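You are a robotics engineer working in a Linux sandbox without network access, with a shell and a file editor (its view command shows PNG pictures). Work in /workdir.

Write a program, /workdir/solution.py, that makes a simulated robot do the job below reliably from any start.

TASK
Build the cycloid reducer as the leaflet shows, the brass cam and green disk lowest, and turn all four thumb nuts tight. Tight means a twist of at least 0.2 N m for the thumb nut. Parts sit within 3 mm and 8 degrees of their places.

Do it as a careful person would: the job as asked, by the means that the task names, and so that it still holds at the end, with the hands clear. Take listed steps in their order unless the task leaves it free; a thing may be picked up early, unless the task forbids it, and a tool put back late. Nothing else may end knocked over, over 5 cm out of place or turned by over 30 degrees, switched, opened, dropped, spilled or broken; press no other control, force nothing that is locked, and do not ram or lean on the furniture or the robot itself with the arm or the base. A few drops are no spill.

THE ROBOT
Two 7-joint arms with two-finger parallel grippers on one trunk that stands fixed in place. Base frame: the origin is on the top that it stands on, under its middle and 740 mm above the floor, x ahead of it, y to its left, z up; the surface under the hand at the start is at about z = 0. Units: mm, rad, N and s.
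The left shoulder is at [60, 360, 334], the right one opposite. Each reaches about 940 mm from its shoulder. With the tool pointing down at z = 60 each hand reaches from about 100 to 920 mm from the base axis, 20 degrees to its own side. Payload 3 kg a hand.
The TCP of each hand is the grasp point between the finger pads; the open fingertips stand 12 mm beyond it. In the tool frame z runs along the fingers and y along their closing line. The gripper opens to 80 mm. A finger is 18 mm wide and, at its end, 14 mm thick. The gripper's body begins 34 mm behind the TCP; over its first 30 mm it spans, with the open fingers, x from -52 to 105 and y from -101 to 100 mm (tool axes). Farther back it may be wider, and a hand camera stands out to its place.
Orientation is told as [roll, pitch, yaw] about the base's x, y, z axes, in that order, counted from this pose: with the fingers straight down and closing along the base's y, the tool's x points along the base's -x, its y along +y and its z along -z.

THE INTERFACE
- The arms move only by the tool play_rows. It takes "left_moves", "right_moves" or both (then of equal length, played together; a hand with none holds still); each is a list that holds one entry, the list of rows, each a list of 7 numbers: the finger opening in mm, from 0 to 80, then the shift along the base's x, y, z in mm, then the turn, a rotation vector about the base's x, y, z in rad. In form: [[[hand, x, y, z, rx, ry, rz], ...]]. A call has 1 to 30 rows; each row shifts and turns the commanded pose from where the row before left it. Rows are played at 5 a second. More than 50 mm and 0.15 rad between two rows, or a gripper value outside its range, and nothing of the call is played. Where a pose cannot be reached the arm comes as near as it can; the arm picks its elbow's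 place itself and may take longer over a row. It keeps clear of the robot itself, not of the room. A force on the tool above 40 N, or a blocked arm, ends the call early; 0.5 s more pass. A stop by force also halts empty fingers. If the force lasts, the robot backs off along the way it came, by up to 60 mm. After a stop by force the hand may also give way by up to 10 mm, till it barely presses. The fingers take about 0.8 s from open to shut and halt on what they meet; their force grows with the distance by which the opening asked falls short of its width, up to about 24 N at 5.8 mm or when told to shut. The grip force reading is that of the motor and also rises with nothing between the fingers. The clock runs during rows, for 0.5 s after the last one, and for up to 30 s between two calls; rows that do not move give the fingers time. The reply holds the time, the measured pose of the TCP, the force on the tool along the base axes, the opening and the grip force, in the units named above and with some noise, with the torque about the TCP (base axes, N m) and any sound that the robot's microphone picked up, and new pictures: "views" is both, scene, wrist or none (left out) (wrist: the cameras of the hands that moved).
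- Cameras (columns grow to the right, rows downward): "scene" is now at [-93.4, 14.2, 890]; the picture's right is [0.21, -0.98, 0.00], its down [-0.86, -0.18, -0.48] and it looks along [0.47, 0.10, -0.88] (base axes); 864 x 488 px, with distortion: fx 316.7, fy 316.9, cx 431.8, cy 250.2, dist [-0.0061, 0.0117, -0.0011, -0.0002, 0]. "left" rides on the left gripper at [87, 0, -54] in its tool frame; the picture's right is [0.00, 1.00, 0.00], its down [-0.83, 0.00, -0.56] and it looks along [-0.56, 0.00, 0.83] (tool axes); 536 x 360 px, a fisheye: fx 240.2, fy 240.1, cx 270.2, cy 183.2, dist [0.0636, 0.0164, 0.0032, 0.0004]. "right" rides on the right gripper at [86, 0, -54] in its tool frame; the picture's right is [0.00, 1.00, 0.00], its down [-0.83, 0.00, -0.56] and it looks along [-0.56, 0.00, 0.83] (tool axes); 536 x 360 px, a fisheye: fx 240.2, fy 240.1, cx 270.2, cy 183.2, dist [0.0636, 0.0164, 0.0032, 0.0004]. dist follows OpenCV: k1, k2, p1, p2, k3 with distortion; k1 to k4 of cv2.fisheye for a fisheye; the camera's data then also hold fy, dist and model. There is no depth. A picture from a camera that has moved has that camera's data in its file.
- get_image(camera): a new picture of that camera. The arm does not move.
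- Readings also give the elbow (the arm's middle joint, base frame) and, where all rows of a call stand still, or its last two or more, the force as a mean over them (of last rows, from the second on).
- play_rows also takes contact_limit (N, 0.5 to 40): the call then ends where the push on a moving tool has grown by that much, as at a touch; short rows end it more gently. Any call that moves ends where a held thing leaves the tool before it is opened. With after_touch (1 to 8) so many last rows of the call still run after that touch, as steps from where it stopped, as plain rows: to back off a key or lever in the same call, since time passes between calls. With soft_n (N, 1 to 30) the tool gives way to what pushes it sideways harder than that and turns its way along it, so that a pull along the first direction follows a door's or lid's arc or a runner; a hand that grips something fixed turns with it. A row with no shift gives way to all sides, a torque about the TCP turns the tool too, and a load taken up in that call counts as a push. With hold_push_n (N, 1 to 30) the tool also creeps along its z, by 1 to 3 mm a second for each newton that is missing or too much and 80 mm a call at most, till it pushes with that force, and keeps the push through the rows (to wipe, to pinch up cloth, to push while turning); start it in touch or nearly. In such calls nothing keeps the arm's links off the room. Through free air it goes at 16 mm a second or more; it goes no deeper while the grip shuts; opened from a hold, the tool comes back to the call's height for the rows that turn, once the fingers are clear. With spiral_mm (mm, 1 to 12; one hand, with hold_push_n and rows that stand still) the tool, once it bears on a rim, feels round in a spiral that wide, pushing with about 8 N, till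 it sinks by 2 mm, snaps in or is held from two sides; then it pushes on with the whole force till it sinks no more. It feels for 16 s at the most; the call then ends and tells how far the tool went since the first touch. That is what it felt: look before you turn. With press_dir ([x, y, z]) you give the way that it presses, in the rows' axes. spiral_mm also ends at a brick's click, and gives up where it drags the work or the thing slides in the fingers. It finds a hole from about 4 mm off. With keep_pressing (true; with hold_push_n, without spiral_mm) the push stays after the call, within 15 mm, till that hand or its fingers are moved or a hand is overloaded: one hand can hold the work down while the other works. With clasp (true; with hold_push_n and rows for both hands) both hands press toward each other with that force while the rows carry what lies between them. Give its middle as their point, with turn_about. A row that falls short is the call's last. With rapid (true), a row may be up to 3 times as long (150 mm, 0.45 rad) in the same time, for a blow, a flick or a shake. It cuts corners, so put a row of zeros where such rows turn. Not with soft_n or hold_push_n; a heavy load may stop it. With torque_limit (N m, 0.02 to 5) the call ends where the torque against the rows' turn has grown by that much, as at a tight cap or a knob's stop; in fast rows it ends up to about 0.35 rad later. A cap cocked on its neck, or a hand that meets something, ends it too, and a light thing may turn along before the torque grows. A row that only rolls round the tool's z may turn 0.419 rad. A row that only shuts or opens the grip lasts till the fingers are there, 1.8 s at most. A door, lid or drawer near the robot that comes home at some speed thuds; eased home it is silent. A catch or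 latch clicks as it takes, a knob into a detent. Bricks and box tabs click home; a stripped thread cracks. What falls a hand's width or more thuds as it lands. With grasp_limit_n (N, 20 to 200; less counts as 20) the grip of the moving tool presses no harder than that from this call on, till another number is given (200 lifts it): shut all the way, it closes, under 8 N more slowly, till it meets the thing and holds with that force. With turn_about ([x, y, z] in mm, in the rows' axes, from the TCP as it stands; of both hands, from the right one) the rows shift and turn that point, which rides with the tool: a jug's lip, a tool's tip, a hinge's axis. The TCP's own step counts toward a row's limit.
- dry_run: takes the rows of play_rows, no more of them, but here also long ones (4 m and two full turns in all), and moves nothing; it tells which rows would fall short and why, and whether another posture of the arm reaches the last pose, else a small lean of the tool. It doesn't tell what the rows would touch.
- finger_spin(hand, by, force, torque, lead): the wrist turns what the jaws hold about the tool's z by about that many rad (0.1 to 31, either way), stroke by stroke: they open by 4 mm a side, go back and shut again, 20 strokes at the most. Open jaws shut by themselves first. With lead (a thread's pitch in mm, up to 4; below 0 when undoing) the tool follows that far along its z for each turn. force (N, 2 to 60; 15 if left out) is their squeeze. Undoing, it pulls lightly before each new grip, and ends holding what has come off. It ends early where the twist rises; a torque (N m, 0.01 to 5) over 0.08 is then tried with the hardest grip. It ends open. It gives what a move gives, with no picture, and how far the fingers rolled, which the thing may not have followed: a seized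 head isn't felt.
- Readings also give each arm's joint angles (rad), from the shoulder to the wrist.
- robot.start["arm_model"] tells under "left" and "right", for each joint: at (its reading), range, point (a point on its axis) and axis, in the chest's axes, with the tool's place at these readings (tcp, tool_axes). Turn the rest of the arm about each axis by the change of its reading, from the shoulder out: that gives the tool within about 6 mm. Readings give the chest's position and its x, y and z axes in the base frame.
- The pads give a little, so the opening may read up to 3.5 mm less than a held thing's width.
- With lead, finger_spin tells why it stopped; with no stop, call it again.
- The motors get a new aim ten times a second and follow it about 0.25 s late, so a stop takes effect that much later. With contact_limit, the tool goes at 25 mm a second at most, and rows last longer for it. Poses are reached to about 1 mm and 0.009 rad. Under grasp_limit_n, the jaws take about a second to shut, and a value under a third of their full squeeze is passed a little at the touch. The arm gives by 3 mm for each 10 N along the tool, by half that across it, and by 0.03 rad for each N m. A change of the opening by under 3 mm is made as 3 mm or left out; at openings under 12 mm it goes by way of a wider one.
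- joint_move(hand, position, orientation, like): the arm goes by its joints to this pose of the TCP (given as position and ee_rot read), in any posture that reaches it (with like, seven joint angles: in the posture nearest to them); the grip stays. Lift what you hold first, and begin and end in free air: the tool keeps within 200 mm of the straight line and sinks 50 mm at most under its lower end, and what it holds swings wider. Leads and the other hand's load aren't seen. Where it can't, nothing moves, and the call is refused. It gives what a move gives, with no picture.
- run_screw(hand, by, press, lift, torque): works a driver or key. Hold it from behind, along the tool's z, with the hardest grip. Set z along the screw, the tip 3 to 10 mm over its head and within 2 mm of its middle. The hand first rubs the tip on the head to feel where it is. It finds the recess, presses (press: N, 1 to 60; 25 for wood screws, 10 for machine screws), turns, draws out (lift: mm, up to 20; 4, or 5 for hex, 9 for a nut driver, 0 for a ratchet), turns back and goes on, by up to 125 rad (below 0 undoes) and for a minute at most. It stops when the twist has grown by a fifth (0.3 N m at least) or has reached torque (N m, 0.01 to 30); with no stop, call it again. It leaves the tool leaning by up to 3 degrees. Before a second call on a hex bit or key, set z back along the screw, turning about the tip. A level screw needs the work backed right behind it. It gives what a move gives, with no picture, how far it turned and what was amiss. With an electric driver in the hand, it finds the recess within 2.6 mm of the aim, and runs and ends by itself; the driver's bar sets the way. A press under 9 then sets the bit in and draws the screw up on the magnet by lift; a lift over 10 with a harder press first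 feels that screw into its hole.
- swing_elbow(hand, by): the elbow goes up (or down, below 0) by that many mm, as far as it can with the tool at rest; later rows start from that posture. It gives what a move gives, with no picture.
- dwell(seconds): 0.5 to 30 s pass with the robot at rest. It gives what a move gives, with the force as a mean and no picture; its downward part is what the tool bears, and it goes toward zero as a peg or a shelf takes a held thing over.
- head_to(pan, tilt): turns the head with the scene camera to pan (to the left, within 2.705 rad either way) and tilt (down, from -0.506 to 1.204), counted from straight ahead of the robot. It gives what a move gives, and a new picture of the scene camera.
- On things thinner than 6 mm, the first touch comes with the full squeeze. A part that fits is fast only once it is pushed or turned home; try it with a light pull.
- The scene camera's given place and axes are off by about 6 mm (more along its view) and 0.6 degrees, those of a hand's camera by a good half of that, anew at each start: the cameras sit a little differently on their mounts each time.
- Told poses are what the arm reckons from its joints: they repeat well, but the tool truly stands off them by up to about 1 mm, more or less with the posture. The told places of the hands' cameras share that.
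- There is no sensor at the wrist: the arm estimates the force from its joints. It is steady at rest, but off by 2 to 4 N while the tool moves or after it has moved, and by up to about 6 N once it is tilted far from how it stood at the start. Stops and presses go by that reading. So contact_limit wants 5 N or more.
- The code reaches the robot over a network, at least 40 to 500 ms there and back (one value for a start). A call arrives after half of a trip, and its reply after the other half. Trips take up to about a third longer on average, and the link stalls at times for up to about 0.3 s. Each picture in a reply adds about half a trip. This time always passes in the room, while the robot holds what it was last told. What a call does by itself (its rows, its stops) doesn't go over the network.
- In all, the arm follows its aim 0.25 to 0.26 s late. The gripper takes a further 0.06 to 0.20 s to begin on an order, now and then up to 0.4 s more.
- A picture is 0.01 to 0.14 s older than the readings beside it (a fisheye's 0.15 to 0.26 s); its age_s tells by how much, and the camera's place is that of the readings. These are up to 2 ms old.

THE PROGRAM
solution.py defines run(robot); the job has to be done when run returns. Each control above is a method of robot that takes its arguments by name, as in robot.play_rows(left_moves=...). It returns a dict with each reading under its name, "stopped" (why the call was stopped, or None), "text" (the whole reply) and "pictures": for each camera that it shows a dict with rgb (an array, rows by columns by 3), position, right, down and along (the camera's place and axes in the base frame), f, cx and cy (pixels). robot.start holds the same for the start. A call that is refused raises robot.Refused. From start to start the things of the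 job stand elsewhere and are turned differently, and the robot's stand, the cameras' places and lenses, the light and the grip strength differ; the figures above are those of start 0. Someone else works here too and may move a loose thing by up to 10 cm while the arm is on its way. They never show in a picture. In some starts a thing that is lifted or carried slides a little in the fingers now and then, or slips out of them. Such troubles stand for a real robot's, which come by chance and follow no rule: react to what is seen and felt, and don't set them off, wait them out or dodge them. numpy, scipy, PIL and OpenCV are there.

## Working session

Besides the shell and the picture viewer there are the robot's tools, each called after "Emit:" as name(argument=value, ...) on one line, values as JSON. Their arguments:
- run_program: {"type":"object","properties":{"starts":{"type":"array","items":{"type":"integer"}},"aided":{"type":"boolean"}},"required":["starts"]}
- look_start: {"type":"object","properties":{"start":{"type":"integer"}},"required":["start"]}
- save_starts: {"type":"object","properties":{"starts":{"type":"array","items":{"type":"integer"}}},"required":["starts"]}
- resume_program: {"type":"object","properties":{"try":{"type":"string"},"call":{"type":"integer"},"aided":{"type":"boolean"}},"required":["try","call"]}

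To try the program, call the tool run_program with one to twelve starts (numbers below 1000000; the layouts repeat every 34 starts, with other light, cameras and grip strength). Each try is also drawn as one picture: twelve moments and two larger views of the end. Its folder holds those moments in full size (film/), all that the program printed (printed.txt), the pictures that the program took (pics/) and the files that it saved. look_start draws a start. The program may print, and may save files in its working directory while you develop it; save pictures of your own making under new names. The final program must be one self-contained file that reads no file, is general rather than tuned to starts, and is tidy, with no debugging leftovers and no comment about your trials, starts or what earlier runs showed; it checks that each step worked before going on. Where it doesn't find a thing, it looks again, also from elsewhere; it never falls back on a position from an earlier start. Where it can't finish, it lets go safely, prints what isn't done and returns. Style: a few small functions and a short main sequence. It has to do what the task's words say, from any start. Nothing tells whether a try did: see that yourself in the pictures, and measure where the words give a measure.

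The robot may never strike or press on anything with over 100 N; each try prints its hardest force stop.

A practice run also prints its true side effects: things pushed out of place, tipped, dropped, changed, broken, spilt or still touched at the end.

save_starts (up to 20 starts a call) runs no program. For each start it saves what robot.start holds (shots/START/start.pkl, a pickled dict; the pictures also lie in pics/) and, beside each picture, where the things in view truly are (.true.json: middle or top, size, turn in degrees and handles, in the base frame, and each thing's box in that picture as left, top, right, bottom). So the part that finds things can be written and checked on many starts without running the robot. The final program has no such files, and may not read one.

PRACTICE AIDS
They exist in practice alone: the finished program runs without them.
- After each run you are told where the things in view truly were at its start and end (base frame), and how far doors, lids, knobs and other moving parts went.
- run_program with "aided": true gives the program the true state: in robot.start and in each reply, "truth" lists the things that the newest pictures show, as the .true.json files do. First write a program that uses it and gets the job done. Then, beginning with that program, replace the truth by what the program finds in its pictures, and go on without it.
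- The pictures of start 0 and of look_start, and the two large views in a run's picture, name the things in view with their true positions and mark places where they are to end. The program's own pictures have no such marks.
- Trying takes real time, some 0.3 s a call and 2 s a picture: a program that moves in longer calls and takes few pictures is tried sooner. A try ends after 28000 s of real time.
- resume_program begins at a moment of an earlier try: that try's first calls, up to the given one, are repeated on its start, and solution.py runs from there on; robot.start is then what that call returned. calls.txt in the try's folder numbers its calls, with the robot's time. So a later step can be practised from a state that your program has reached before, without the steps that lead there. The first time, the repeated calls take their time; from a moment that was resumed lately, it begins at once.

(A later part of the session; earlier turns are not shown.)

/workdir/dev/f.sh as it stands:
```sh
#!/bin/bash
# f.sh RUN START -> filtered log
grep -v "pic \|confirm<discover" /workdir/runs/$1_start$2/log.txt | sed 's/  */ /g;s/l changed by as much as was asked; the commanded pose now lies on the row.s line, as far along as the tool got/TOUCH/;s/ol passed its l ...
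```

```bash
cd /workdir; for s in 1 10 19 30; do echo "== $s"; grep -n "tilted\|TRUTH\|!!\|DROP\|> grasp\|> put\|> upright\|confirm<close" runs/050_start$s/log.txt | grep -v "tilted [a-z]* 0\.[012]" | cut -c1-170 | head -62; done
```

```text
== 1
54:  > grasp left flange [351.  -10.   -0.1] tilt 0.00 grip [] polar [473.2 -51.8  49.9  39.5   4.9  51.3] call 82
56:    TRUTH output flange [351.0, -10.0, 25.0] tilt 0
60:    fit confirm<close_in flange 0.88 [ 0.4  0.   0.   0.  -0.   0. ] at [350.9  -9.8  -0. ]
61:    fit confirm<close_in flange 0.90 [ 0.2 -0.  -0.   0.  -0.   0.4] at [351. -10.  -0.]
66:    TRUTH output flange [361.0, -26.0, 51.0] tilt 0
70:    DROP flange tilt 1.99 at [ 360.    60.1  139.9]
72:  > upright flange call 99 
76:    TRUTH output flange [298.0, 42.0, 30.0] tilt 134
85:    best_of tilted_pose flange [7]/14
86:    fit tilted_pose flange 0.27 [-0.1 -0.  -0.4  0.3  0.4 -0.9] at [ 287.1   41.2   19.1]
88:    best_of tilted_pose flange [9]/14
89:    fit tilted_pose flange 0.29 [ 0.1  0.1 -0.1 -0.1  0.2  0.6] at [ 316.3   44.7   16.5]
91:    best_of tilted_pose flange [2]/14
92:    fit tilted_pose flange 0.38 [-0.5 -0.4 -0.3  0.4  1.2  0.3] at [ 280.1   41.    42.3]
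93:    tilted flange 0.38 [ 299.    41.    26.4] tilt 2.27 call 118
94:    best_of tilted_pose flange [6]/14
95:    fit tilted_pose flange 0.32 [ 0.3 -0.2  0.  -0.6  0.2 -0.2] at [ 287.8   40.6   40.6]
96:    tilted flange 0.32 [ 297.5   40.9   17.9] tilt 2.74 call 118
188:    best_of tilted_pose flange [9]/14
189:    fit tilted_pose flange 0.06 [ 0.3  0.8  0.9 -0.2  0.7 -0. ] at [ 306.1  934.2    6.4]
191:    best_of tilted_pose flange [1]/14
192:    fit tilted_pose flange 0.11 [ 0.4  0.2 -0.2 -0.5  0.2  0.2] at [ 316.7  935.8   18.6]
194:    best_of tilted_pose flange [7]/14
195:    fit tilted_pose flange 0.13 [ 0.1  0.  -0.1  0.1  0.4  0.2] at [ 314.3  895.    36.3]
197:    best_of tilted_pose flange [7]/14
198:    fit tilted_pose flange 0.09 [-0.2 -0.3  0.1 -0.6  1.4  0.3] at [ 317.   922.2   40. ]
204:    best_of tilted_pose flange [7]/14
205:    fit tilted_pose flange 0.06 [ 1.1 -0.8  0.  -0.9 -1.1  3.2] at [ 446.6  918.4   10.1]
207:    best_of tilted_pose flange [10]/14
208:    fit tilted_pose flange 0.11 [ 0.5  0.3 -0.3  0.5 -0.9  0. ] at [ 445.5  937.8   18.3]
210:    best_of tilted_pose flange [7]/14
211:    fit tilted_pose flange 0.14 [-0.2  0.   0.   0.   0.  -0.6] at [ 443.9  906.4   41.7]
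213:    best_of tilted_pose flange [6]/14
214:    fit tilted_pose flange 0.05 [-1.   1.   0.2  3.6  2.5  2.7] at [ 444.2  922.4   40.5]
221:    best_of tilted_pose flange [1]/14
222:    fit tilted_pose flange 0.07 [ 0.7  0.3  0.5 -0.2 -0.6  0.2] at [ 390.8  935.3    6.7]
224:    best_of tilted_pose flange [0]/14
225:    fit tilted_pose flange 0.10 [-0.1  0.9 -0.4  1.1 -0.  -0. ] at [ 395.3  936.5   18.8]
227:    best_of tilted_pose flange [0]/14
228:    fit tilted_pose flange 0.16 [-0.8 -0.4  0.   0.   0.1 -0.1] at [ 395.7  902.9   38. ]
230:    best_of tilted_pose flange [6]/14
231:    fit tilted_pose flange 0.04 [-0.3 -0.5  0.3 -4.3  1.6 -1.9] at [ 389.   928.7   34.8]
238:    best_of tilted_pose flange [9]/14
239:    fit tilted_pose flange 0.07 [-0.1  0.7 -0.2  0.1 -0.5 -0. ] at [341.1 939.5  -3.1]
241:    best_of tilted_pose flange [0]/14
242:    fit tilted_pose flange 0.10 [-0.3 -0.4 -0.6 -0.   1.3  0. ] at [ 352.3  937.7   17.7]
244:    best_of tilted_pose flange [4]/14
245:    fit tilted_pose flange 0.10 [ 0.9  1.1 -0.3 -0.7 -0.2 -1.4] at [ 352.1  910.4   58.1]
247:    best_of tilted_pose flange [7]/14
248:    fit tilted_pose flange 0.04 [ 1.   0.6 -1.   2.9 -2.1  0.4] at [ 351.7  926.9   60.8]
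255:    best_of tilted_pose flange [7]/14
256:    fit tilted_pose flange 0.07 [ 0.3 -0.9 -1.1 -1.7 -0.9  4.4] at [ 468.6  913.8   20. ]
258:    best_of tilted_pose flange [7]/14
259:    fit tilted_pose flange 0.10 [-0.7 -0.4  0.4  1.1 -0.9 -0.9] at [ 462.3  920.8   39. ]
261:    best_of tilted_pose flange [2]/14
262:    fit tilted_pose flange 0.08 [-0.4 -0.8  0.   0.  -0.2 -0.2] at [ 460.7  923.5   53.5]
264:    best_of tilted_pose flange [6]/14
265:    fit tilted_pose flange 0.07 [-0.4 -0.2 -0.2 -0.1  0.1 -0.3] at [ 466.6  908.6   55.7]
272:    best_of tilted_pose flange [8]/14
273:    fit tilted_pose flange 0.09 [-0.6 -1.1  0.4 -1.7  0.7 -1.5] at [ 533.7  834.5    9. ]
275:    best_of tilted_pose flange [8]/14
276:    fit tilted_pose flange 0.10 [-0.4 -0.2  0.4 -0.4  1.   0.5] at [ 510.8  863.5   17.2]
== 10
53:  > grasp right flange [ 383.8   40.9    0. ] tilt 0.00 grip [] polar [517.6  51.1  50.  -45.6   0.5  51.6] call 75
55:    TRUTH output flange [384.0, 41.0, 25.0] tilt 0
58:    fit confirm<close_in flange 0.92 [-0.3  0.   0.  -0.  -0.   0. ] at [ 384.5   39.1    0. ]
59:    fit confirm<close_in flange 0.91 [ 0.1  0.   0.   0.  -0.   0.8] at [ 384.5   39.1    0.1]
64:    TRUTH output flange [400.0, 51.0, 51.0] tilt 0
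68:    DROP flange tilt 2.07 at [ 280.   340.5  129. ]
70:  > upright flange call 92 
73:    TRUTH output flange [338.0, 290.0, 29.0] tilt 122
78:    best_of tilted_pose flange [1]/14
79:    fit tilted_pose flange 0.39 [ 0.  -0.1 -0.4 -0.8 -0.2  0. ] at [ 335.6  286.3   12.4]
80:    tilted flange 0.39 [ 341.2  291.9   35.9] tilt 0.33 call 108
81:    best_of tilted_pose flange [11]/14
82:    fit tilted_pose flange 0.42 [-0.3  0.2  0.4  0.4  0.6 -2.2] at [ 329.8  298.2   21.4]
83:    tilted flange 0.42 [ 347.1  285.5   33.7] tilt 1.05 call 108
84:    best_of tilted_pose flange [7]/14
85:    fit tilted_pose flange 0.64 [ 0.1 -0.4 -0.1  0.2  0.   1. ] at [ 356.6  277.7   42.5]
86:    tilted flange 0.64 [ 340.   290.3   29.1] tilt 2.14 call 108
87:    best_of tilted_pose flange [7]/14
88:    fit tilted_pose flange 0.36 [ 0.  -0.1 -0.2  0.3  0.4 -0.2] at [ 342.1  287.2   37. ]
89:    tilted flange 0.36 [ 336.2  294.8   14.2] tilt 2.74 call 108
93:  > grasp left flange [ 356.6  277.7   42.5] tilt 2.14 grip [5] polar [298.7 -14.8  37.2  22.8  16.4  39.7] call 114
97:    fit confirm<close_in flange 0.61 [-0.1 -0.2  0.2 -0.3  0.5  0.2] at [ 353.8  277.7   41.9]
98:    fit confirm<close_in flange 0.63 [-0.3 -0.1  0.2 -0.1 -0.1  0.1] at [ 353.8  277.7   41.6]
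103:    TRUTH output flange [351.0, 279.0, 57.0] tilt 122
108:  > put_aside tilt 1.79 call 125
110:  > upright flange call 131 
113:    TRUTH output flange [455.0, -102.0, 25.0] tilt 180
119:    best_of tilted_pose flange [7]/14
120:    fit tilted_pose flange 0.34 [ 0.2 -0.1 -0.2 -0.3 -0.1  1. ] at [ 450.  -103.4    6.1]
121:    tilted flange 0.34 [ 453.2 -101.9   30.6] tilt 0.15 call 147
122:    best_of tilted_pose flange [2]/14
123:    fit tilted_pose flange 0.34 [ 0.8 -0.5  0.1 -0.8 -0.9  2.9] at [ 452.9 -119.6   12.9]
124:    tilted flange 0.34 [452.8 -97.7  24.4] tilt 1.09 call 147
125:    best_of tilted_pose flange [7]/14
126:    fit tilted_pose flange 0.25 [-0.2  0.2 -0.   0.   0.   0.2] at [ 456.1 -119.6   35.8]
128:    best_of tilted_pose flange [7]/14
129:    fit tilted_pose flange 0.55 [ 0.1  0.4 -0.5  1.1 -0.4 -0.2] at [ 453.4 -100.8   49.7]
130:    tilted flange 0.55 [ 453.7 -101.    25. ] tilt 3.13 call 147
131:  > grasp left flange [ 453.4 -100.8   49.7] tilt 3.13 grip [5] polar [606.1 -49.5  36.7 -32.4   0.   -0.8] call 148
135:    fit confirm<close_in flange 0.59 [-0.2  0.1 -0.   0.2  0.1 -0.2] at [ 453.4 -101.3   48.5]
136:    fit confirm<close_in flange 0.62 [-0.   0.1  0.   0.1  0.1 -0. ] at [ 453.5 -101.3   48.5]
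141:    TRUTH output flange [453.0, -101.0, 60.0] tilt 180
146:  > put_aside tilt 2.04 call 159
148:  > upright flange call 165 
151:    TRUTH output flange [279.0, 340.0, 29.0] tilt 123
156:    best_of tilted_pose flange [7]/14
157:    fit tilted_pose flange 0.30 [ 0.2  0.3  0.5  0.8 -0.7  0.4] at [ 282.   329.5    3.2]
158:    tilted flange 0.30 [ 275.2  332.3   26.8] tilt 0.30 call 181
159:    best_of tilted_pose flange [7]/14
160:    fit tilted_pose flange 0.38 [-0.2 -0.2  0.1 -0.3 -0.1 -0. ] at [ 265.5  341.2   22.6]
161:    tilted flange 0.38 [ 287.   339.2   34.8] tilt 1.06 call 181
162:    best_of tilted_pose flange [7]/14
163:    fit tilted_pose flange 0.50 [-0.2 -0.1 -0.5 -0.1  0.1 -0.4] at [ 297.6  338.2   42.6]
164:    tilted flange 0.50 [ 277.3  339.8   28.6] tilt 2.17 call 181
165:    best_of tilted_pose flange [13]/14
166:    fit tilted_pose flange 0.28 [ 0.2 -0.2 -0.7 -1.6  0.  -0.1] at [ 288.   339.1   42.9]
168:  > grasp left flange [ 297.6  338.2   42.6] tilt 2.17 grip [5] polar [227.9  -5.3  35.3  32.3  -0.9  55.4] call 182
173:    fit confirm<close_in flange 0.52 [ 0.9 -0.1 -1.1 -1.5  1.6  0.4] at [ 298.3  337.1   42.2]
174:    fit confirm<close_in flange 0.59 [ 0.   0.  -0.  -0.5  0.5  0.2] at [ 298.2  337.2   42.2]
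179:    TRUTH output flange [300.0, 337.0, 53.0] tilt 122
184:  > put_aside tilt 2.03 call 193
186:  > upright flange call 199 
== 19
52:  > grasp left flange [442.9 -72.2  -0.1] tilt 0.00 grip [] polar [578.7 -48.7  49.9 -14.8  44.6  26. ] call 73
54:    TRUTH output flange [443.0, -73.0, 25.0] tilt 0
57:    fit confirm<close_in flange 0.99 [ 0.1 -0.  -0.   0.   0.  -0. ] at [440.9 -72.1  -0.1]
58:    fit confirm<close_in flange 0.96 [-0.   0.  -0.   0.   0.   2.5] at [441.  -72.1  -0.1]
63:    TRUTH output flange [432.0, -90.0, 51.0] tilt 0
67:    DROP flange tilt 1.95 at [ 320.   389.9  145.8]
69:  > upright flange call 91 
71:    TRUTH output flange [495.0, 335.0, 33.0] tilt 110
77:    best_of tilted_pose flange [7]/14
78:    fit tilted_pose flange 0.12 [-0.2  0.1 -0.3 -0.   0.7  0. ] at [ 482.   763.4   10.1]
80:    best_of tilted_pose flange [12]/14
81:    fit tilted_pose flange 0.12 [-0.7  0.  -0.   0.   0.1  0.1] at [ 477.8  785.1   16. ]
83:    best_of tilted_pose flange [8]/14
84:    fit tilted_pose flange 0.09 [ 0.2  0.1 -0.   0.1 -0.1  0.4] at [ 482.1  780.2   32.2]
86:    best_of tilted_pose flange [3]/14
87:    fit tilted_pose flange 0.06 [-0.6  0.2 -1.   0.   0.6 -0.3] at [ 481.4  770.5   43.6]
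94:    best_of tilted_pose flange [8]/14
95:    fit tilted_pose flange 0.10 [ 0.   0.3 -0.   0.6 -0.2  0.4] at [ 443.   750.7   15. ]
97:    best_of tilted_pose flange [1]/14
98:    fit tilted_pose flange 0.15 [-0.1  0.  -0.1  1.3  0.3  1.4] at [ 441.   762.5   27. ]
100:    best_of tilted_pose flange [13]/14
101:    fit tilted_pose flange 0.16 [-0.4 -0.1 -0.1  0.3  0.4 -0.6] at [ 452.2  758.5   26.1]
103:    best_of tilted_pose flange [7]/14
104:    fit tilted_pose flange 0.09 [ 0.3  0.6  0.8 -0.1 -1.9  0.1] at [ 442.3  749.5   57.3]
110:    best_of tilted_pose flange [11]/14
111:    fit tilted_pose flange 0.13 [-0.3  1.3  0.4  1.5  0.1 -0.7] at [ 400.5  748.    17.6]
113:    best_of tilted_pose flange [1]/14
114:    fit tilted_pose flange 0.13 [ 0.  -0.4  0.5 -1.6  0.4  1.4] at [ 392.7  764.1   32.5]
116:    best_of tilted_pose flange [6]/14
117:    fit tilted_pose flange 0.14 [-0.1 -0.1 -0.8 -2.1  0.5  1.3] at [ 407.3  765.1   44.3]
119:    best_of tilted_pose flange [7]/14
120:    fit tilted_pose flange 0.09 [ 0.2 -0.4 -0.6  1.  -0.7  0.1] at [ 406.1  745.8   72.3]
197:    best_of tilted_pose flange [4]/14
198:    fit tilted_pose flange 0.17 [ 1.2  0.4  0.4  0.1 -1.7  0.5] at [ 185.9 -102.4   -7.3]
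200:    best_of tilted_pose flange [9]/14
201:    fit tilted_pose flange 0.18 [ 0.1 -0.3 -0.1 -0.   0.  -0.1] at [176.6 -89.6  31.5]
203:    best_of tilted_pose flange [8]/14
204:    fit tilted_pose flange 0.19 [ 0.3 -0.1  0.2 -0.3 -0.5  0.6] at [199.4 -91.7  39.8]
206:    best_of tilted_pose flange [7]/14
207:    fit tilted_pose flange 0.18 [ 0.2  0.  -0.2 -0.  -0.3 -0.1] at [190.9 -84.4  54. ]
230:    best_of tilted_pose flange [11]/14
231:    fit tilted_pose flange 0.07 [ 0.1  0.5 -0.1  0.8 -0.7 -0.5] at [ 416.1  788.9    1.2]
233:    best_of tilted_pose flange [0]/14
234:    fit tilted_pose flange 0.11 [-0.3 -0.4 -0.  -0.3  0.1 -0.1] at [ 406.9  787.6   17.3]
236:    best_of tilted_pose flange [4]/14
237:    fit tilted_pose flange 0.16 [ 0.3 -0.5  0.  -0.   0.   1.3] at [ 414.6  762.3   49.7]
239:    best_of tilted_pose flange [7]/14
240:    fit tilted_pose flange 0.06 [-0.4  1.1  0.3  0.8  1.1 -0.6] at [ 414.2  771.4   35.5]
246:    best_of tilted_pose flange [12]/14
247:    fit tilted_pose flange 0.43 [ 0.   0.3 -0.3  0.4 -0.3 -1.8] at [ 489.3  332.6   16.9]
248:    tilted flange 0.43 [ 494.9  337.    40.6] tilt 0.30 call 355
249:    best_of tilted_pose flange [10]/14
250:    fit tilted_pose flange 0.49 [-0.3  0.  -0.1  0.4  0.2 -1.2] at [ 488.8  323.3   28.4]
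251:    tilted flange 0.49 [ 497.8  344.7   37. ] tilt 1.21 call 355
252:    best_of tilted_pose flange [7]/14
253:    fit tilted_pose flange 0.60 [-0.8 -1.   0.2 -0.5  1.5 -0. ] at [ 502.9  356.    42.3]
254:    tilted flange 0.60 [ 493.9  334.7   33.4] tilt 1.94 call 355
255:    best_of tilted_pose flange [13]/14
256:    fit tilted_pose flange 0.37 [ 0.   0.2 -0.1  0.9  0.3 -0.2] at [ 497.9  342.2   48.7]
257:    tilted flange 0.37 [ 495.5  338.5   24.3] tilt 2.96 call 355
258:  > grasp right flange [ 502.9  356.    42.3] tilt 1.94 grip [4] polar [796.   57.7  33.8 -35.7   4.5 -30.6] call 357
262:    fit confirm<close_in flange 0.83 [-0.5 -0.1  0.  -0.2  0.5 -1.2] at [ 504.4  356.3   41.7]
== 30
51:  > grasp left flange [460.7 -17.   -0. ] tilt 0.00 grip [] polar [551.8 -43.4  50.   -2.6  38.1  34.8] call 73
53:    TRUTH output flange [509.0, 32.0, 25.0] tilt 0
56:!! flange STUCK Failed('the flange is not quite where it was')
59:  > grasp right nut [ 496.6 -414.1    0. ] tilt 0.00 grip [] polar [442.2  -7.2  17.  -68.7  20.7  47.2] call 80
63:    fit confirm<close_in nut 0.92 [-0.3 -0.6 -0.  -0.  -0.   0.6] at [ 495.9 -414.    -0. ]
64:    fit confirm<close_in nut 0.92 [ 0.2  0.1 -0.  -0.  -0.   0.3] at [ 496.1 -414.    -0. ]
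70:    DROP nut tilt 1.55 at [ 440.   250.3   38.4]
71:  > upright nut call 98 
75:!! nut upright True
78:  > grasp left flange [509.5  33.   -0. ] tilt 0.00 grip [] polar [556.6 -36.3  50.  -29.6  49.8  13.7] call 106
80:    TRUTH output flange [509.0, 32.0, 25.0] tilt 0
83:    fit confirm<close_in flange 0.97 [ 0.1 -0.2  0.   0.   0.   0. ] at [ 509.1   34.3    0. ]
84:    fit confirm<close_in flange 0.93 [-0.1  0.1  0.   0.   0.   2.2] at [ 509.2   34.3    0. ]
89:    TRUTH output flange [500.0, 15.0, 51.0] tilt 0
94:    DROP flange tilt 1.24 at [ 400.  -169.7   94.8]
95:  > upright flange call 123 
99:    TRUTH output flange [387.0, -86.0, 29.0] tilt 123
105:    best_of tilted_pose flange [12]/14
106:    fit tilted_pose flange 0.35 [ 0.3 -0.3  0.2 -0.4 -0.4  4.1] at [384.1 -90.8  11.8]
107:    tilted flange 0.35 [387.1 -86.7  36. ] tilt 0.21 call 140
108:    best_of tilted_pose flange [13]/14
109:    fit tilted_pose flange 0.35 [-0.2  0.2  0.   0.5  0.8  0.3] at [386.4 -99.2  18.4]
110:    tilted flange 0.35 [385.6 -79.   32.6] tilt 0.96 call 140
111:    best_of tilted_pose flange [7]/14
112:    fit tilted_pose flange 0.46 [ 0.2 -0.  -0.4 -1.  -1.3 -0.2] at [385.4 -66.3  41.6]
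113:    tilted flange 0.46 [388.3 -86.2  27.1] tilt 2.20 call 140
114:    best_of tilted_pose flange [7]/14
115:    fit tilted_pose flange 0.32 [-0.2 -0.   0.1 -0.2  1.  -0. ] at [384.8 -74.   40.4]
116:    tilted flange 0.32 [394.6 -83.4  19.7] tilt 2.56 call 140
117:  > grasp left roller [ 420.5 -104.8   -0. ] tilt 0.00 grip [1] polar [ 593.9  -52.    21.  -116.7   -2.2    6.5] call 141
122:    fit confirm<close_in roller 0.82 [-0.1 -0.   0.  -0.  -0.  -0. ] at [ 422.5 -105.2    0. ]
123:    fit confirm<close_in roller 0.68 [ 0.2  0.  -0.  -0.   0.  -0. ] at [ 422.3 -105.1   -0. ]
129:  > put_aside tilt 0.00 call 152
131:  > upright flange call 158 
132:  > grasp left roller [ 487.6 -103.9   -0. ] tilt 0.00 grip [0] polar [631.  -47.3  20.   47.3   0.   -0. ] call 159
136:    fit confirm<close_in roller 0.85 [ 0.4 -0.  -0.   0.  -0.  -0. ] at [ 485.6 -104.4   -0. ]
137:    fit confirm<close_in roller 0.76 [ 0.2 -0.  -0.   0.  -0.  -0. ] at [ 485.7 -104.5   -0. ]
143:  > put_aside tilt 0.01 call 170
145:  > upright flange call 176 
147:!! Trying again: the flange cannot be reached from here.
148:  > upright flange call 178 
154:!! flange STUCK Stuck('the flange cannot be reached')
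```

```bash
cd /workdir; W=210 dev/f.sh 050 2 | awk '/install ROLLER call 269/,0' | grep -v "reaches NO" | head -120; grep -c "reaches NO" runs/050_start2/log.txt; grep "reaches NO" runs/050_start2/log.txt | sed -n 1,24p | cut -c1-200
```

```text
 > install ROLLER call 269
 joint_move right [0.475, -0.234, 0.066, 2.922, 0.016, 0.45, -1.433] None
 > grasp left cover [ 460.6 101.1 0. ] tilt 0.00 grip [0] polar [ 525.6 -30.3 15.6 -111.3 -5.8 13.1] call 297
 feel_to [-0. 0.2 -0.3 0.3 -0. 0.1] l [ 519.4 96.1 49.5] F [-1.2 1. 1.5] w 24.5 el 78 
 fit confirm<close_in cover 0.98 [-0.1 -0.3 0. 0. 0. -0. ] at [ 459.7 102.5 0. ]
 fit confirm<close_in cover 0.97 [ 0. 0.1 0. -0. 0. -0. ] at [ 459.8 102.7 0. ]
 feel_to [-0. 0.1 -0.2 0.3 -0.1 0.1] l [ 513.2 96.5 25.3] F [-0.6 1.5 2.6] w 24.5 el 81 
 feel_to [-0.1 0.4 -0.3 0.3 -0.1 0.2] l [ 513.1 96.8 15.2] F [-2.3 1.4 1. ] w 24.5 el 82 
 grip l [ 513.2 96.8 15.3] F [-3.3 1.5 3.4] w 17.3 el 82 
 fit inspect cover 0.90 [ 1.8 0.2 -0. 0.1 0.3 0.2] at [-46.6 0.2 27.6]
 feel_to [13.1 -1.4 6.1 -0.2 -0.8 -0.5] l [ 269.3 -378.8 79.3] F [ 2.3 -0.5 -0.2] w 17.3 el 72 TOUCH
 feel_to [12.5 3.2 2. -0.3 -0.6 -0.3] l [ 268.7 -374.2 75.2] F [ 5.9 -4.3 2.1] w 17.3 el 74 
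 > put_aside tilt 0.00 call 314
 joint_move left [1.176, 0.995, 0.143, 1.054, 0.009, 0.984, -1.871] None
 joint_move left [1.206, 0.993, 0.093, 1.052, 0.059, 0.986, -1.892] None
 feel_to [ 0.2 -0.9 1.7 0.1 0.2 -0.2] l [ 363.5 60.9 16.2] F [-2. 0.2 0.8] w 17.3 el 1 TOUCH
 < install cpu 63
 > install ROLLER call 322
!! Trying again: the roller cannot be reached from here.
 > install ROLLER call 343
 > grasp left cover [ 320. 90.3 0. ] tilt 0.00 grip [0] polar [366.5 -37.8 15.6 -40.6 -14.3 -1.1] call 370
 feel_to [ 0.2 -0.9 0.6 -0.2 0.1 -0.4] l [ 352.1 139.8 50.4] F [ 0.2 -1.6 0.2] w 24.1 el 8 
 fit confirm<close_in cover 0.95 [-0.3 0.3 -0. -0. 0. -0. ] at [317.8 91. -0. ]
 fit confirm<close_in cover 0.96 [ 0.1 -0.1 -0. -0. -0. 0.1] at [318. 91. -0.]
 feel_to [ 0.6 -0.8 0.8 -0.2 0.1 -0.4] l [ 348.8 134.7 26.3] F [-0.6 1.7 1.3] w 24.1 el 16 
 feel_to [ 0.6 -0.4 0.4 -0.2 0.1 -0.4] l [ 348.8 135.1 15.9] F [ 0.4 -3. 1.1] w 24.1 el 20 
 grip l [ 348.8 135.1 15.8] F [-0.3 -2.4 2. ] w 17.3 el 21 
 fit inspect cover 0.94 [ 1.4 -0.4 -0.2 0.1 0.3 -0.4] at [-46.7 0.1 28.6]
 feel_to [ 2.3 -1.2 2.4 -0.4 0.2 0.2] l [ 253.3 -373.8 93.8] F [ 2.6 -2.9 2.6] w 17.3 el 56 
 feel_to [ 2.3 -1.2 2.4 -0.4 0.2 0.2] l [ 253.3 -373.8 93.8] F [ 2.5 -2.7 2.6] w 17.3 el 56 
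 > put_aside tilt 0.00 call 387
 REFUSED joint_move it found no way there; nothing moved
 REFUSED joint_move it found no way there; nothing moved
 feel_to [ 0. -0.5 2. -0.5 0.2 -0.3] l [ 363.2 119.3 16.9] F [-0.1 -0.9 0.8] w 17.3 el 64 TOUCH
 < install cpu 59
 > install ROLLER call 395
 joint_move left [0.346, 0.222, 0.274, 2.66, 0.492, 0.403, -2.395] None
 joint_move left [0.531, 0.216, 0.105, 2.653, 0.572, 0.424, -2.454] None
!! Trying again: the roller cannot be reached from here.
 > install ROLLER call 417
 > grasp left cover [ 320. 90.3 0. ] tilt 0.00 grip [0] polar [386.9 -38.3 13.7 -62.3 -0. 0. ] call 446
 feel_to [ 0.2 0.2 -0.4 -0.2 -0.3 -0. ] l [ 361.6 120. 48.3] F [-2.4 -0.2 2. ] w 23.8 el 37 
 fit confirm<close_in cover 0.96 [ 0.3 0. -0. -0. 0. 0. ] at [317.7 90.4 -0. ]
 fit confirm<close_in cover 0.96 [-0.3 -0. -0.1 0. 0. 0. ] at [317.5 90.2 -0.1]
 feel_to [ 0.1 0.1 -0. -0.2 -0.2 -0.1] l [ 361.6 119.9 23.5] F [-0.8 -0.9 1.1] w 23.8 el 38 
 feel_to [-0.1 0.6 -0.2 -0.1 -0.3 0. ] l [ 361.4 120.4 13.3] F [-0.9 -1.3 3. ] w 23.8 el 37 
 grip l [ 361.4 120.3 13.3] F [-0.3 -1.7 4.2] w 17.6 el 36 
 fit inspect cover 0.97 [ 1.7 0.3 -0.1 0.2 0.1 0.1] at [-51.6 0.1 13.4]
 joint_move left [0.648, 0.239, 0.017, 2.749, -0.016, 0.147, -1.869] None
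 feel_to [12.9 -2.5 4.7 0.1 -1.1 -0.6] l [ 269.2 -380.3 75.9] F [ 0.8 -1.5 0.2] w 17.6 el 71 TOUCH
 feel_to [12.4 3. -0.3 0. -0.9 -0.2] l [ 268.7 -374.8 70.9] F [ 5.9 -2.5 1.3] w 17.6 el 73 
 > put_aside tilt 0.01 call 464
 REFUSED joint_move it found no way there; nothing moved
 REFUSED joint_move it found no way there; nothing moved
 feel_to [-0. 0.4 0.4 -0.1 0.6 -0.1] l [ 369.1 105.9 13.6] F [-2.3 -1. 2.4] w 17.6 el 99 TOUCH
 < install cpu 61
 > install ROLLER call 472
 joint_move left [0.272, 0.244, 0.335, 2.695, -0.358, 0.23, -1.899] None
 joint_move left [0.67, 0.223, 0.014, 2.707, -0.014, 0.213, -2.149] None
!! Trying again: the roller cannot be reached from here.
 > install ROLLER call 495
 > grasp left cover [ 320. 90.3 0. ] tilt 0.00 grip [0] polar [401.6 -39.2 15.6 -78.6 -11.9 7.9] call 525
 feel_to [ 0.3 -0.7 0.2 -0. 0.1 0.5] l [ 377.2 108.4 49.9] F [-2.1 0.5 1.2] w 24.1 el 41 
 fit confirm<close_in cover 0.96 [-0.1 0.2 -0. 0. 0. -0. ] at [319.2 92.1 -0. ]
 fit confirm<close_in cover 0.97 [-0. -0.1 -0. 0. 0. 0. ] at [319.2 92.1 -0.1]
 feel_to [-0.1 -0.9 -0.3 -0. 0.1 0.4] l [ 370.7 106.5 25.1] F [-1.8 0.6 2.7] w 24.1 el 49 
 feel_to [ 0.1 -0.6 -0.2 -0. 0.1 0.4] l [ 370.9 106.8 15.2] F [-0.9 -1.8 3.3] w 24.1 el 50 
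 grip l [ 370.9 106.8 15.2] F [-1.4 -1.4 2.5] w 17.3 el 50 
 fit inspect cover 0.96 [ 1.6 -0.9 -0.1 0. 0.2 0.2] at [-46.7 -0.1 27.9]
 feel_to [14.2 -4.4 9.9 -0.4 -1. -0.3] l [ 270.7 -382.1 83.1] F [ 2.7 0.6 -0.1] w 17.3 el 62 TOUCH
 feel_to [12.5 4.1 1.3 -0.4 -0.7 -0.2] l [ 269. -373.6 74.5] F [ 5.7 -1.6 3.5] w 17.3 el 65 
 move FAILED <rake l [ 284.7 -407.1 142.2] F [-0.8 -1.2 1.2] w 17.3 el 49 [0.977, 1.044, 0.487, 1.063, -0.34, 0.997, -1.719]
!! Trying again: the left hand did not get to its place.
 > install ROLLER call 542
 > put_aside tilt 0.00 call 542
 joint_move left [1.216, 0.981, 0.075, 1.075, 0.079, 0.967, -1.894] None
 feel_to [-0.3 -0.1 2. 0.4 0.4 0.1] l [ 369.8 75.7 16.2] F [-2.9 -0.3 2.1] w 17.3 el 5 TOUCH
 > install ROLLER call 549
!! Trying again: the roller cannot be reached from here.
 > install ROLLER call 570
 > grasp left cover [ 320. 90.3 0. ] tilt 0.00 grip [0] polar [ 421.3 -42.5 13.7 -108.8 -0. 0. ] call 600
 feel_to [ 0.2 0.9 0.3 0.1 0.5 0.2] l [ 369.2 77.5 49. ] F [-1.2 -2.2 0. ] w 24.5 el 40 
 fit confirm<close_in cover 0.96 [ 0.5 -0.2 -0. -0. 0. -0. ] at [318.5 91. -0. ]
 fit confirm<close_in cover 0.96 [-0.3 0.1 -0. -0. 0. 0. ] at [318.2 91.1 -0.1]
 feel_to [-0.1 0.2 0.2 0.1 0.4 0. ] l [ 369. 76.6 23.7] F [-1.2 -0.6 2.1] w 24.5 el 43 
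 feel_to [-0.3 0.3 -0. 0.1 0.4 0.2] l [ 368.8 76.7 13.5] F [-1.3 -0.7 2.1] w 24.5 el 42 
 grip l [ 368.7 76.7 13.6] F [-0.7 -0.2 0.2] w 17.6 el 42 
 fit inspect cover 0.97 [ 1.3 -0.1 0.2 0.1 0.3 0.2] at [-51.1 0.1 13.9]
 joint_move left [0.661, 0.29, 0.065, 2.632, -0.058, 0.232, -2.642] None
 feel_to [12.9 -2.3 6.3 -0.1 -0.9 -0.6] l [ 268.8 -380.3 77.7] F [ 2.9 -3.1 -1.9] w 17.6 el 76 TOUCH
 feel_to [12. 3.7 0.2 -0.1 -0.6 -0.4] l [ 267.9 -374.3 71.6] F [ 7.5 -2.2 2.8] w 17.6 el 78 
 > put_aside tilt 0.00 call 618
 REFUSED joint_move it found no way there; nothing moved
 REFUSED joint_move it found no way there; nothing moved
 move FAILED <follow l [ 366.4 89.1 32.7] F [-1. -1.3 -0.1] w 17.6 el 105 [-0.056, 0.438, 0.599, 2.583, -0.909, 0.307, -1.756]
!! Trying again: the left hand did not get to its place.
 > install ROLLER call 623
 > put_aside tilt 0.00 call 623
 joint_move left [0.347, 0.353, 0.272, 2.632, -0.494, 0.201, -2.051] None
 joint_move left [0.667, 0.33, 0.042, 2.655, -0.059, 0.162, -2.374] None
 feel_to [ 0.3 0.3 1.2 0. 0. 0.1] l [ 352.1 130.6 13.6] F [-1.1 -1.4 0.1] w 17.6 el 12 TOUCH
 > install ROLLER call 631
 joint_move left [0.002, -0.339, -0.002, 1.847, -0.002, 1.63, 0.0] None
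!! Trying again: the roller cannot be reached from here.
 > install ROLLER call 652
 > grasp left cover [ 320. 90.3 0. ] tilt 0.00 grip [0] polar [ 427.9 -45.1 15.6 -128.3 -1.7 14.2] call 682
 feel_to [ 0.1 -0.1 0.9 0.4 0. 0.3] l [ 367.2 54.4 50.7] F [-0.4 -1.8 1.4] w 23.8 el 84 
 fit confirm<close_in cover 0.97 [ 0.2 -0.1 0. 0. 0. -0.1] at [ 320.3 91.7 0. ]
 fit confirm<close_in cover 0.97 [-0.1 0.1 0. 0. 0. -0. ] at [ 320.2 91.8 0. ]
 feel_to [-0. -0.2 1. 0.3 0. -0.1] l [ 362.2 57.9 26.5] F [ 0.1 -2.5 1.9] w 23.8 el 91 
 feel_to [ 0.4 -0. 0.9 0.2 -0. -0.1] l [ 362.6 58.1 16.4] F [-2.1 0. 0.6] w 23.8 el 93 
 grip l [ 362.6 58.2 16.4] F [-2.2 -0.6 1.1] w 17.3 el 93 
 fit inspect cover 0.94 [ 1.6 0.3 0.1 0. 0.2 -0.1] at [-46.7 0.1 28.8]
 feel_to [ 18.6 -20.3 30.7 -0.5 -0.3 0.7] l [ 269.7 -392.6 122.3] F [-1.8 -1.5 0.8] w 17.3 el 73 TOUCH
 feel_to [ 7.8 3.9 0.7 -0.5 -0.6 1. ] l [ 258.9 -368.4 92.3] F [ 4.8 -1.3 2.8] w 17.3 el 78 
 > put_aside tilt 0.00 call 699
 REFUSED joint_move it found no way there; nothing moved
 REFUSED joint_move it found no way there; nothing moved
 feel_to [-0.3 -0.5 1.3 -0.3 0.6 -0.3] l [ 372.1 89.9 16.5] F [-2.4 -1.5 1.1] w 17.3 el 80 TOUCH
 < install cpu 58
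268
    reaches NO choose [ 160.7 -194.6   21.9] fall short: row 16, 17 (row 16: the arm would meet the robot's body; short by 8.0 mm and 0.0 rad; no clear posture reach l [ 253.4 -150.   143.8] F [-1.  -
    reaches NO choose [ 170.7 -318.8   22.5] fall short: row 15, 16, 17, 18 (row 15: the arm is stretched; short by 5.0 mm and 0.035 rad; no clear posture reaches th l [309.6 -94.5 142.9] F [-1.3  1.1
    reaches NO choose [ 170.7 -318.8   22.5] fall short: row 21, 22, 23 (row 21: the arm is stretched; short by 17.0 mm and 0.017 rad; no clear posture reaches the l l [ 500.   359.3  558.7] F [ 1.6 -
    reaches NO choose [ 170.7 -318.8   22.5] fall short: row 21, 22, 23 (row 21: the arm is stretched; short by 17.0 mm and 0.017 rad; no clear posture reaches the l l [ 500.   359.3  558.7] F [ 1.6 -
    reaches NO choose [ 170.7 -318.8   22.5] fall short: row 21, 22, 23 (row 21: the arm is stretched; short by 17.0 mm and 0.017 rad; no clear posture reaches the l l [ 500.   359.3  558.7] F [ 1.6 -
    reaches NO choose [ 172.5 -316.1   22.8] fall short: row 22, 23 (row 22: the arm would meet the robot's body; short by 20.0 mm and 0.0 rad; no clear posture reac l [ 500.   359.3  558.7] F [ 1.6 -
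    reaches NO choose [ 173.1 -317.9   22.8] fall short: row 22, 23 (row 22: the arm would meet the robot's body; short by 24.0 mm and 0.0 rad; no clear posture reac l [ 500.   359.3  558.7] F [ 1.6 -
    reaches NO choose [ 172.9 -319.7   22.8] fall short: row 23, 24 (row 23: the arm would meet the robot's body; short by 35.0 mm and 0.0 rad; no clear posture reac l [ 500.   359.3  558.7] F [ 1.6 -
    reaches NO choose [ 175.3 -316.3   22.8] fall short: row 23, 24 (row 23: the arm would meet the robot's body; short by 13.0 mm and 0.0 rad; no clear posture reac l [ 500.   359.3  558.7] F [ 1.6 -
    reaches NO choose [ 175.6 -319.1   22.8] fall short: row 22, 23 (row 22: the arm would meet the robot's body; short by 24.0 mm and 0.0 rad; no clear posture reac l [ 500.   359.3  558.7] F [ 1.6 -
    reaches NO choose [ 174.8 -321.8   22.8] fall short: row 23, 24 (row 23: the arm would meet the robot's body; short by 35.0 mm and 0.0 rad; no clear posture reac l [ 500.   359.3  558.7] F [ 1.6 -
    reaches NO choose [ 167.8 -291.    22.8] fall short: row 22, 23 (row 22: the arm would meet the robot's body; short by 11.0 mm and 0.0 rad; no clear posture reac l [ 500.   359.3  558.7] F [ 1.6 -
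    reaches NO choose [ 170.1 -291.4   22.8] fall short: row 22, 23 (row 22: the arm would meet the robot's body; short by 11.0 mm and 0.0 rad; no clear posture reac l [ 500.   359.3  558.7] F [ 1.6 -
    reaches NO choose [ 159.6 -292.8   22.8] fall short: row 22, 23 (row 22: the arm would meet the robot's body; short by 24.0 mm and 0.0 rad; no clear posture reac l [ 500.   359.3  558.7] F [ 1.6 -
    reaches NO choose [ 174.9 -291.9   21.8] fall short: row 22, 23 (row 22: the arm would meet the robot's body; short by 62.0 mm and 0.0 rad; no clear posture reac l [ 500.   359.3  558.7] F [ 1.6 -
    reaches NO choose [ 169.6 -291.1   21.8] fall short: row 22, 23 (row 22: the arm would meet the robot's body; short by 66.0 mm and 0.0 rad; no clear posture reac l [ 500.   359.3  558.7] F [ 1.6 -
    reaches NO choose [ 178.9 -343.8   22.7] fall short: row 23, 24 (row 23: the arm would meet the robot's body; short by 14.0 mm and 0.0 rad; no clear posture reac l [ 500.   359.3  558.7] F [ 1.6 -
    reaches NO choose [ 184.6 -340.    22.8] fall short: row 23, 24 (row 23: the arm would meet the robot's body; short by 17.0 mm and 0.0 rad; no clear posture reac l [ 500.   359.3  558.7] F [ 1.6 -
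    reaches NO choose [ 180.  -342.8   22.8] fall short: row 22, 23 (row 22: the arm would meet the robot's body; short by 25.0 mm and 0.0 rad; no clear posture reac l [ 500.   359.3  558.7] F [ 1.6 -
    reaches NO choose [ 175.  -344.6   22.8] fall short: row 23, 24 (row 23: the arm would meet the robot's body; short by 31.0 mm and 0.0 rad; no clear posture reac l [ 500.   359.3  558.7] F [ 1.6 -
    reaches NO choose [ 169.8 -345.4   22.8] fall short: row 23, 24 (row 23: the arm would meet the robot's body; short by 37.0 mm and 0.0 rad; no clear posture reac l [ 500.   359.3  558.7] F [ 1.6 -
    reaches NO choose [ 190.6 -334.4   22.4] fall short: row 22, 23 (row 22: the arm would meet the robot's body; short by 21.0 mm and 0.0 rad; no clear posture reac l [ 500.   359.3  558.7] F [ 1.6 -
    reaches NO choose [ 184.6 -340.3   21.8] fall short: row 23, 24 (row 23: the arm would meet the robot's body; short by 67.0 mm and 0.0 rad; no clear posture reac l [ 500.   359.3  558.7] F [ 1.6 -
    reaches NO choose [ 191.5 -332.8   21. ] fall short: row 23, 24 (row 23: the arm would meet the robot's body; short by 84.0 mm and 0.0 rad; no clear posture reac l [ 500.   359.3  558.7] F [ 1.6 -
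```

```bash
cd /workdir; W=210 dev/f.sh 050 36 | awk '/install ROLLER call 408/,/install BRASS/' | grep -v "reaches NO"; cat dev/t_r4.py
```

```text
 > install ROLLER call 408
 > grasp left cover [ 320. 89.5 0. ] tilt 0.00 grip [0] polar [387.6 -38.4 13.7 -62.3 -0. 0. ] call 439
 feel_to [ 0.2 -0.4 0.5 -0.1 -0.3 0.1] l [ 363.2 116.6 49.2] F [-0.7 0.6 1.3] w 23.9 el 41 
 fit confirm<close_in cover 0.97 [-0.6 -0.1 0. 0. 0. 0.1] at [ 319.5 87.4 0.1]
 fit confirm<close_in cover 0.96 [-0.3 0.1 0. 0. 0.1 -0.1] at [ 319.3 87.3 0.1]
 feel_to [-0.3 -0. 0.6 -0.1 -0.4 0. ] l [ 362.9 117. 24.2] F [-0.6 0. 2.3] w 23.9 el 42 
 feel_to [ 0. 0.4 1.1 -0.1 -0.4 0. ] l [ 363.2 117.4 14.7] F [ 0.2 0.7 1.3] w 23.9 el 41 
 grip l [ 363.2 117.5 14.6] F [-0.1 0.9 1.2] w 17.5 el 41 
 fit inspect cover 0.97 [ 1.5 0.6 0.1 0.1 0. -0.3] at [-51.8 -0.3 14.2]
 joint_move left [0.661, 0.239, 0.007, 2.737, -0.023, 0.164, -1.855] None
 feel_to [-0.3 -0.6 -0.1 -0. -0. 0.4] l [ 256.2 -380.5 72.1] F [ 0.1 -1.2 -1.5] w 17.5 el 76 
 feel_to [ 0.1 0.1 -0.4 0.1 0.2 0.4] l [ 256.6 -379.8 41.8] F [-1. -0.3 -0.1] w 17.5 el 75 
 feel_to [ 0. -1. -1. 0.1 0.1 0.3] l [ 290. -343.7 41.2] F [-1.4 -1.3 -0.6] w 17.5 el 83 
 > put_aside tilt 0.01 call 458
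 joint_move left [1.178, 0.908, 0.11, 1.311, -0.272, 0.761, -1.66] None
 joint_move left [1.26, 0.902, -0.002, 1.316, -0.152, 0.749, -1.719] None
 feel_to [ 0.2 0. 1.5 -0.1 0.3 0.1] l [ 369.6 104.8 15.3] F [-0.8 0.9 2.2] w 17.5 el 6 TOUCH
 < install cpu 63
 > install ROLLER call 466
 > grasp left roller [ 201.4 -282.7 -0. ] tilt 0.00 grip [0] polar [658.1 -77.5 21.8 -46.3 -14.3 0.3] call 468
 feel_to [ 0.1 -0.5 -0.5 -0.1 0.4 0.2] l [ 204.5 -287.3 55.6] F [-1. 0.2 1.7] w 31.3 el 36 
 fit confirm<close_in roller 0.96 [-0.4 0.3 -0. 0. -0. -0. ] at [ 197.8 -288.4 -0. ]
 fit confirm<close_in roller 0.91 [ 0.2 -0.1 -0. 0. -0. -0. ] at [ 197.6 -288.4 -0. ]
 feel_to [ 0.4 -0.5 -0.1 -0.1 0.4 0.2] l [ 198.9 -288.7 31.7] F [-0.2 -0.8 1.5] w 31.3 el 37 
 feel_to [ 0.4 -0.6 0.2 -0.1 0.4 0.2] l [ 198.9 -288.8 22. ] F [ 0.4 -1.2 1.7] w 31.3 el 37 
 grip l [ 198.9 -288.8 22.1] F [ 0.2 -1. 1.7] w 17.3 el 37 
 fit inspect roller 0.61 [ 0. 0.4 -0.5 0.4 1.1 0. ] at [ 4.6 -0.2 22.2]
 fit inspect roller 0.54 [-0.8 -0. 0.2 0.1 -1. -0. ] at [ 3.6 -0.3 24.9]
 fit inspect roller 0.79 [-0.4 0.2 -0. -0.2 -0.9 -0. ] at [ 5. 0. 22.1]
 fit true_seat BASE 0.72 [-0.1 -0. 0.2 -0. -0. 0. ] at [ 309.7 -150.5 0. ]
 feel_to [ 0.2 -0.1 0. -0.4 -0.2 0.1] l [ 269.8 -110.2 102.7] F [-1.5 0.4 2.8] w 17.1 el 10 
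 best_of check_seat roller [0]/9
 fit check_seat roller 0.90 [-0. 0.1 0.6 -0. -0.4 -0. ] at [ 270.3 -110.6 78.6]
 > install BRASS CAM call 488
exec(open('/workdir/dev/off.py').read())
for run,call in (('043_start2',309),):
    B=load_state(run,call)
    for h in B.hands: h.goal=h.home
    th=[t for t in B.loose if t.part=='roller'][0]; cover=[t for t in B.loose if t.part=='cover'][0]
    t=time.time(); paths=rake_paths(B,th,cover); print(len(paths),time.time()-t)
    print([(round(c,1),round(yaw_of(pose(yaw=np.arctan2(*(p[3]-p[2])[1::-1,3]))),2),round(norm((p[3]-p[2])[:2,3])),round(np.arccos(p[2][2,2]),2)) for c,p in paths])
    room=B.room(cover); g=GRIPS['cover'][0]
    for h in B.hands:
      for site in g.sites:
        for pitch in (0,.25,-.25,.5,-.5,.7):
            held=hold('cover',site,pitch,g.depth)
            picks=ways_to(B,room,h,held,cover.shape.equivalents(cover.pose),hand_boxes(24,17),10,FAR)
            W=rakings(B,paths,room,h,held)
            def top(w): return round(min(norm(arm_line(h,T)[0][:2,:2]-(60,-360),axis=1).min() for T in w.path[2:4]))
            print(h.side,round(yaw_of(site),1),pitch,'pick',[round(p.cost,1) for p in picks[:1]],len(W),[(round(w.cost,1),top(w),round(min(arm_line(h,T)[1] for T in w.path))) for w in W[:4]], 'max top',max([top(w) for w in W]+[0]))
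```

```bash
cd /workdir; sed -n 305,318p runs/050_start2/calls.txt | cut -c1-420; cd dev; sed -i "s/(('043_start2',309),)/(('050_start2',343),)/" t_r4.py; python3 t_r4.py
```

```text
305 673.1 s play_rows
306 675.0 s play_rows
307 676.8 s play_rows
308 678.1 s play_rows
309 679.3 s dry_run
310 679.9 s dry_run
311 684.5 s play_rows
312 687.9 s play_rows
313 689.3 s play_rows
314 692.2 s play_rows
315 695.3 s joint_move
316 696.5 s joint_move
317 697.0 s dry_run
318 697.5 s dry_run
14 6.085986137390137
[(-43.4, np.float64(0.84), 80, np.float64(0.2)), (-43.0, np.float64(0.84), 80, np.float64(0.35)), (np.float64(-42.8), np.float64(0.99), 80, np.float64(0.2)), (np.float64(-42.3), np.float64(0.99), 80, np.float64(0.35)), (-38.9, np.float64(0.84), 110, np.float64(0.2)), (-38.5, np.float64(0.84), 110, np.float64(0.35)), (np.float64(-37.8), np.float64(0.84), 50, np.float64(0.2)), (np.float64(-37.4), np.float64(0.84), 50, np.float64(0.35)), (np.float64(-37.3), np.float64(0.99), 50, np.float64(0.2)), (np.float64(-36.8), np.float64(0.99), 50, np.float64(0.35)), (np.float64(-36.6), np.float64(1.14), 50, np.float64(0.2)), (np.float64(-36.1), np.float64(1.14), 50, np.float64(0.35)), (np.float64(-35.7), np.float64(1.29), 50, np.float64(0.2)), (np.float64(-35.3), np.float64(1.29), 50, np.float64(0.35))]
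left 0.0 0 pick [np.float64(0.6)] 1 [(np.float64(-4.8), 148, 641)] max top 148
left 0.0 0.25 pick [np.float64(0.8)] 1 [(np.float64(-31.5), 215, 632)] max top 215
left 0.0 -0.25 pick [np.float64(1.4)] 0 [] max top 0
left 0.0 0.5 pick [np.float64(0.9)] 2 [(np.float64(-28.5), 256, 650), (np.float64(-28.3), 240, 617)] max top 256
left 0.0 -0.5 pick [np.float64(5.1)] 1 [(np.float64(-11.8), 178, 587)] max top 178
left 0.0 0.7 pick [np.float64(1.1)] 2 [(np.float64(-25.5), 272, 635), (np.float64(-25.5), 291, 669)] max top 291
left 3.1 0 pick [np.float64(1.2)] 2 [(np.float64(-24.6), 167, 620), (np.float64(-3.7), 148, 641)] max top 167
left 3.1 0.25 pick [np.float64(0.9)] 0 [] max top 0
left 3.1 -0.25 pick [np.float64(1.4)] 2 [(np.float64(-32.7), 215, 632), (np.float64(-29.8), 195, 601)] max top 215
left 3.1 0.5 pick [np.float64(1.1)] 0 [] max top 0
left 3.1 -0.5 pick [np.float64(5.0)] 2 [(np.float64(-29.5), 256, 650), (np.float64(-29.4), 240, 617)] max top 256
left 3.1 0.7 pick [np.float64(1.2)] 0 [] max top 0
right 0.0 0 pick [np.float64(0.5)] 0 [] max top 0
right 0.0 0.25 pick [np.float64(0.6)] 0 [] max top 0
right 0.0 -0.25 pick [np.float64(1.2)] 0 [] max top 0
right 0.0 0.5 pick [np.float64(0.7)] 0 [] max top 0
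right 0.0 -0.5 pick [np.float64(4.9)] 0 [] max top 0
right 0.0 0.7 pick [np.float64(2.1)] 0 [] max top 0
right 3.1 0 pick [np.float64(0.6)] 0 [] max top 0
right 3.1 0.25 pick [np.float64(0.6)] 0 [] max top 0
right 3.1 -0.25 pick [np.float64(1.3)] 0 [] max top 0
right 3.1 0.5 pick [np.float64(0.7)] 0 [] max top 0
right 3.1 -0.5 pick [np.float64(5.5)] 0 [] max top 0
right 3.1 0.7 pick [np.float64(0.8)] 0 [] max top 0
```

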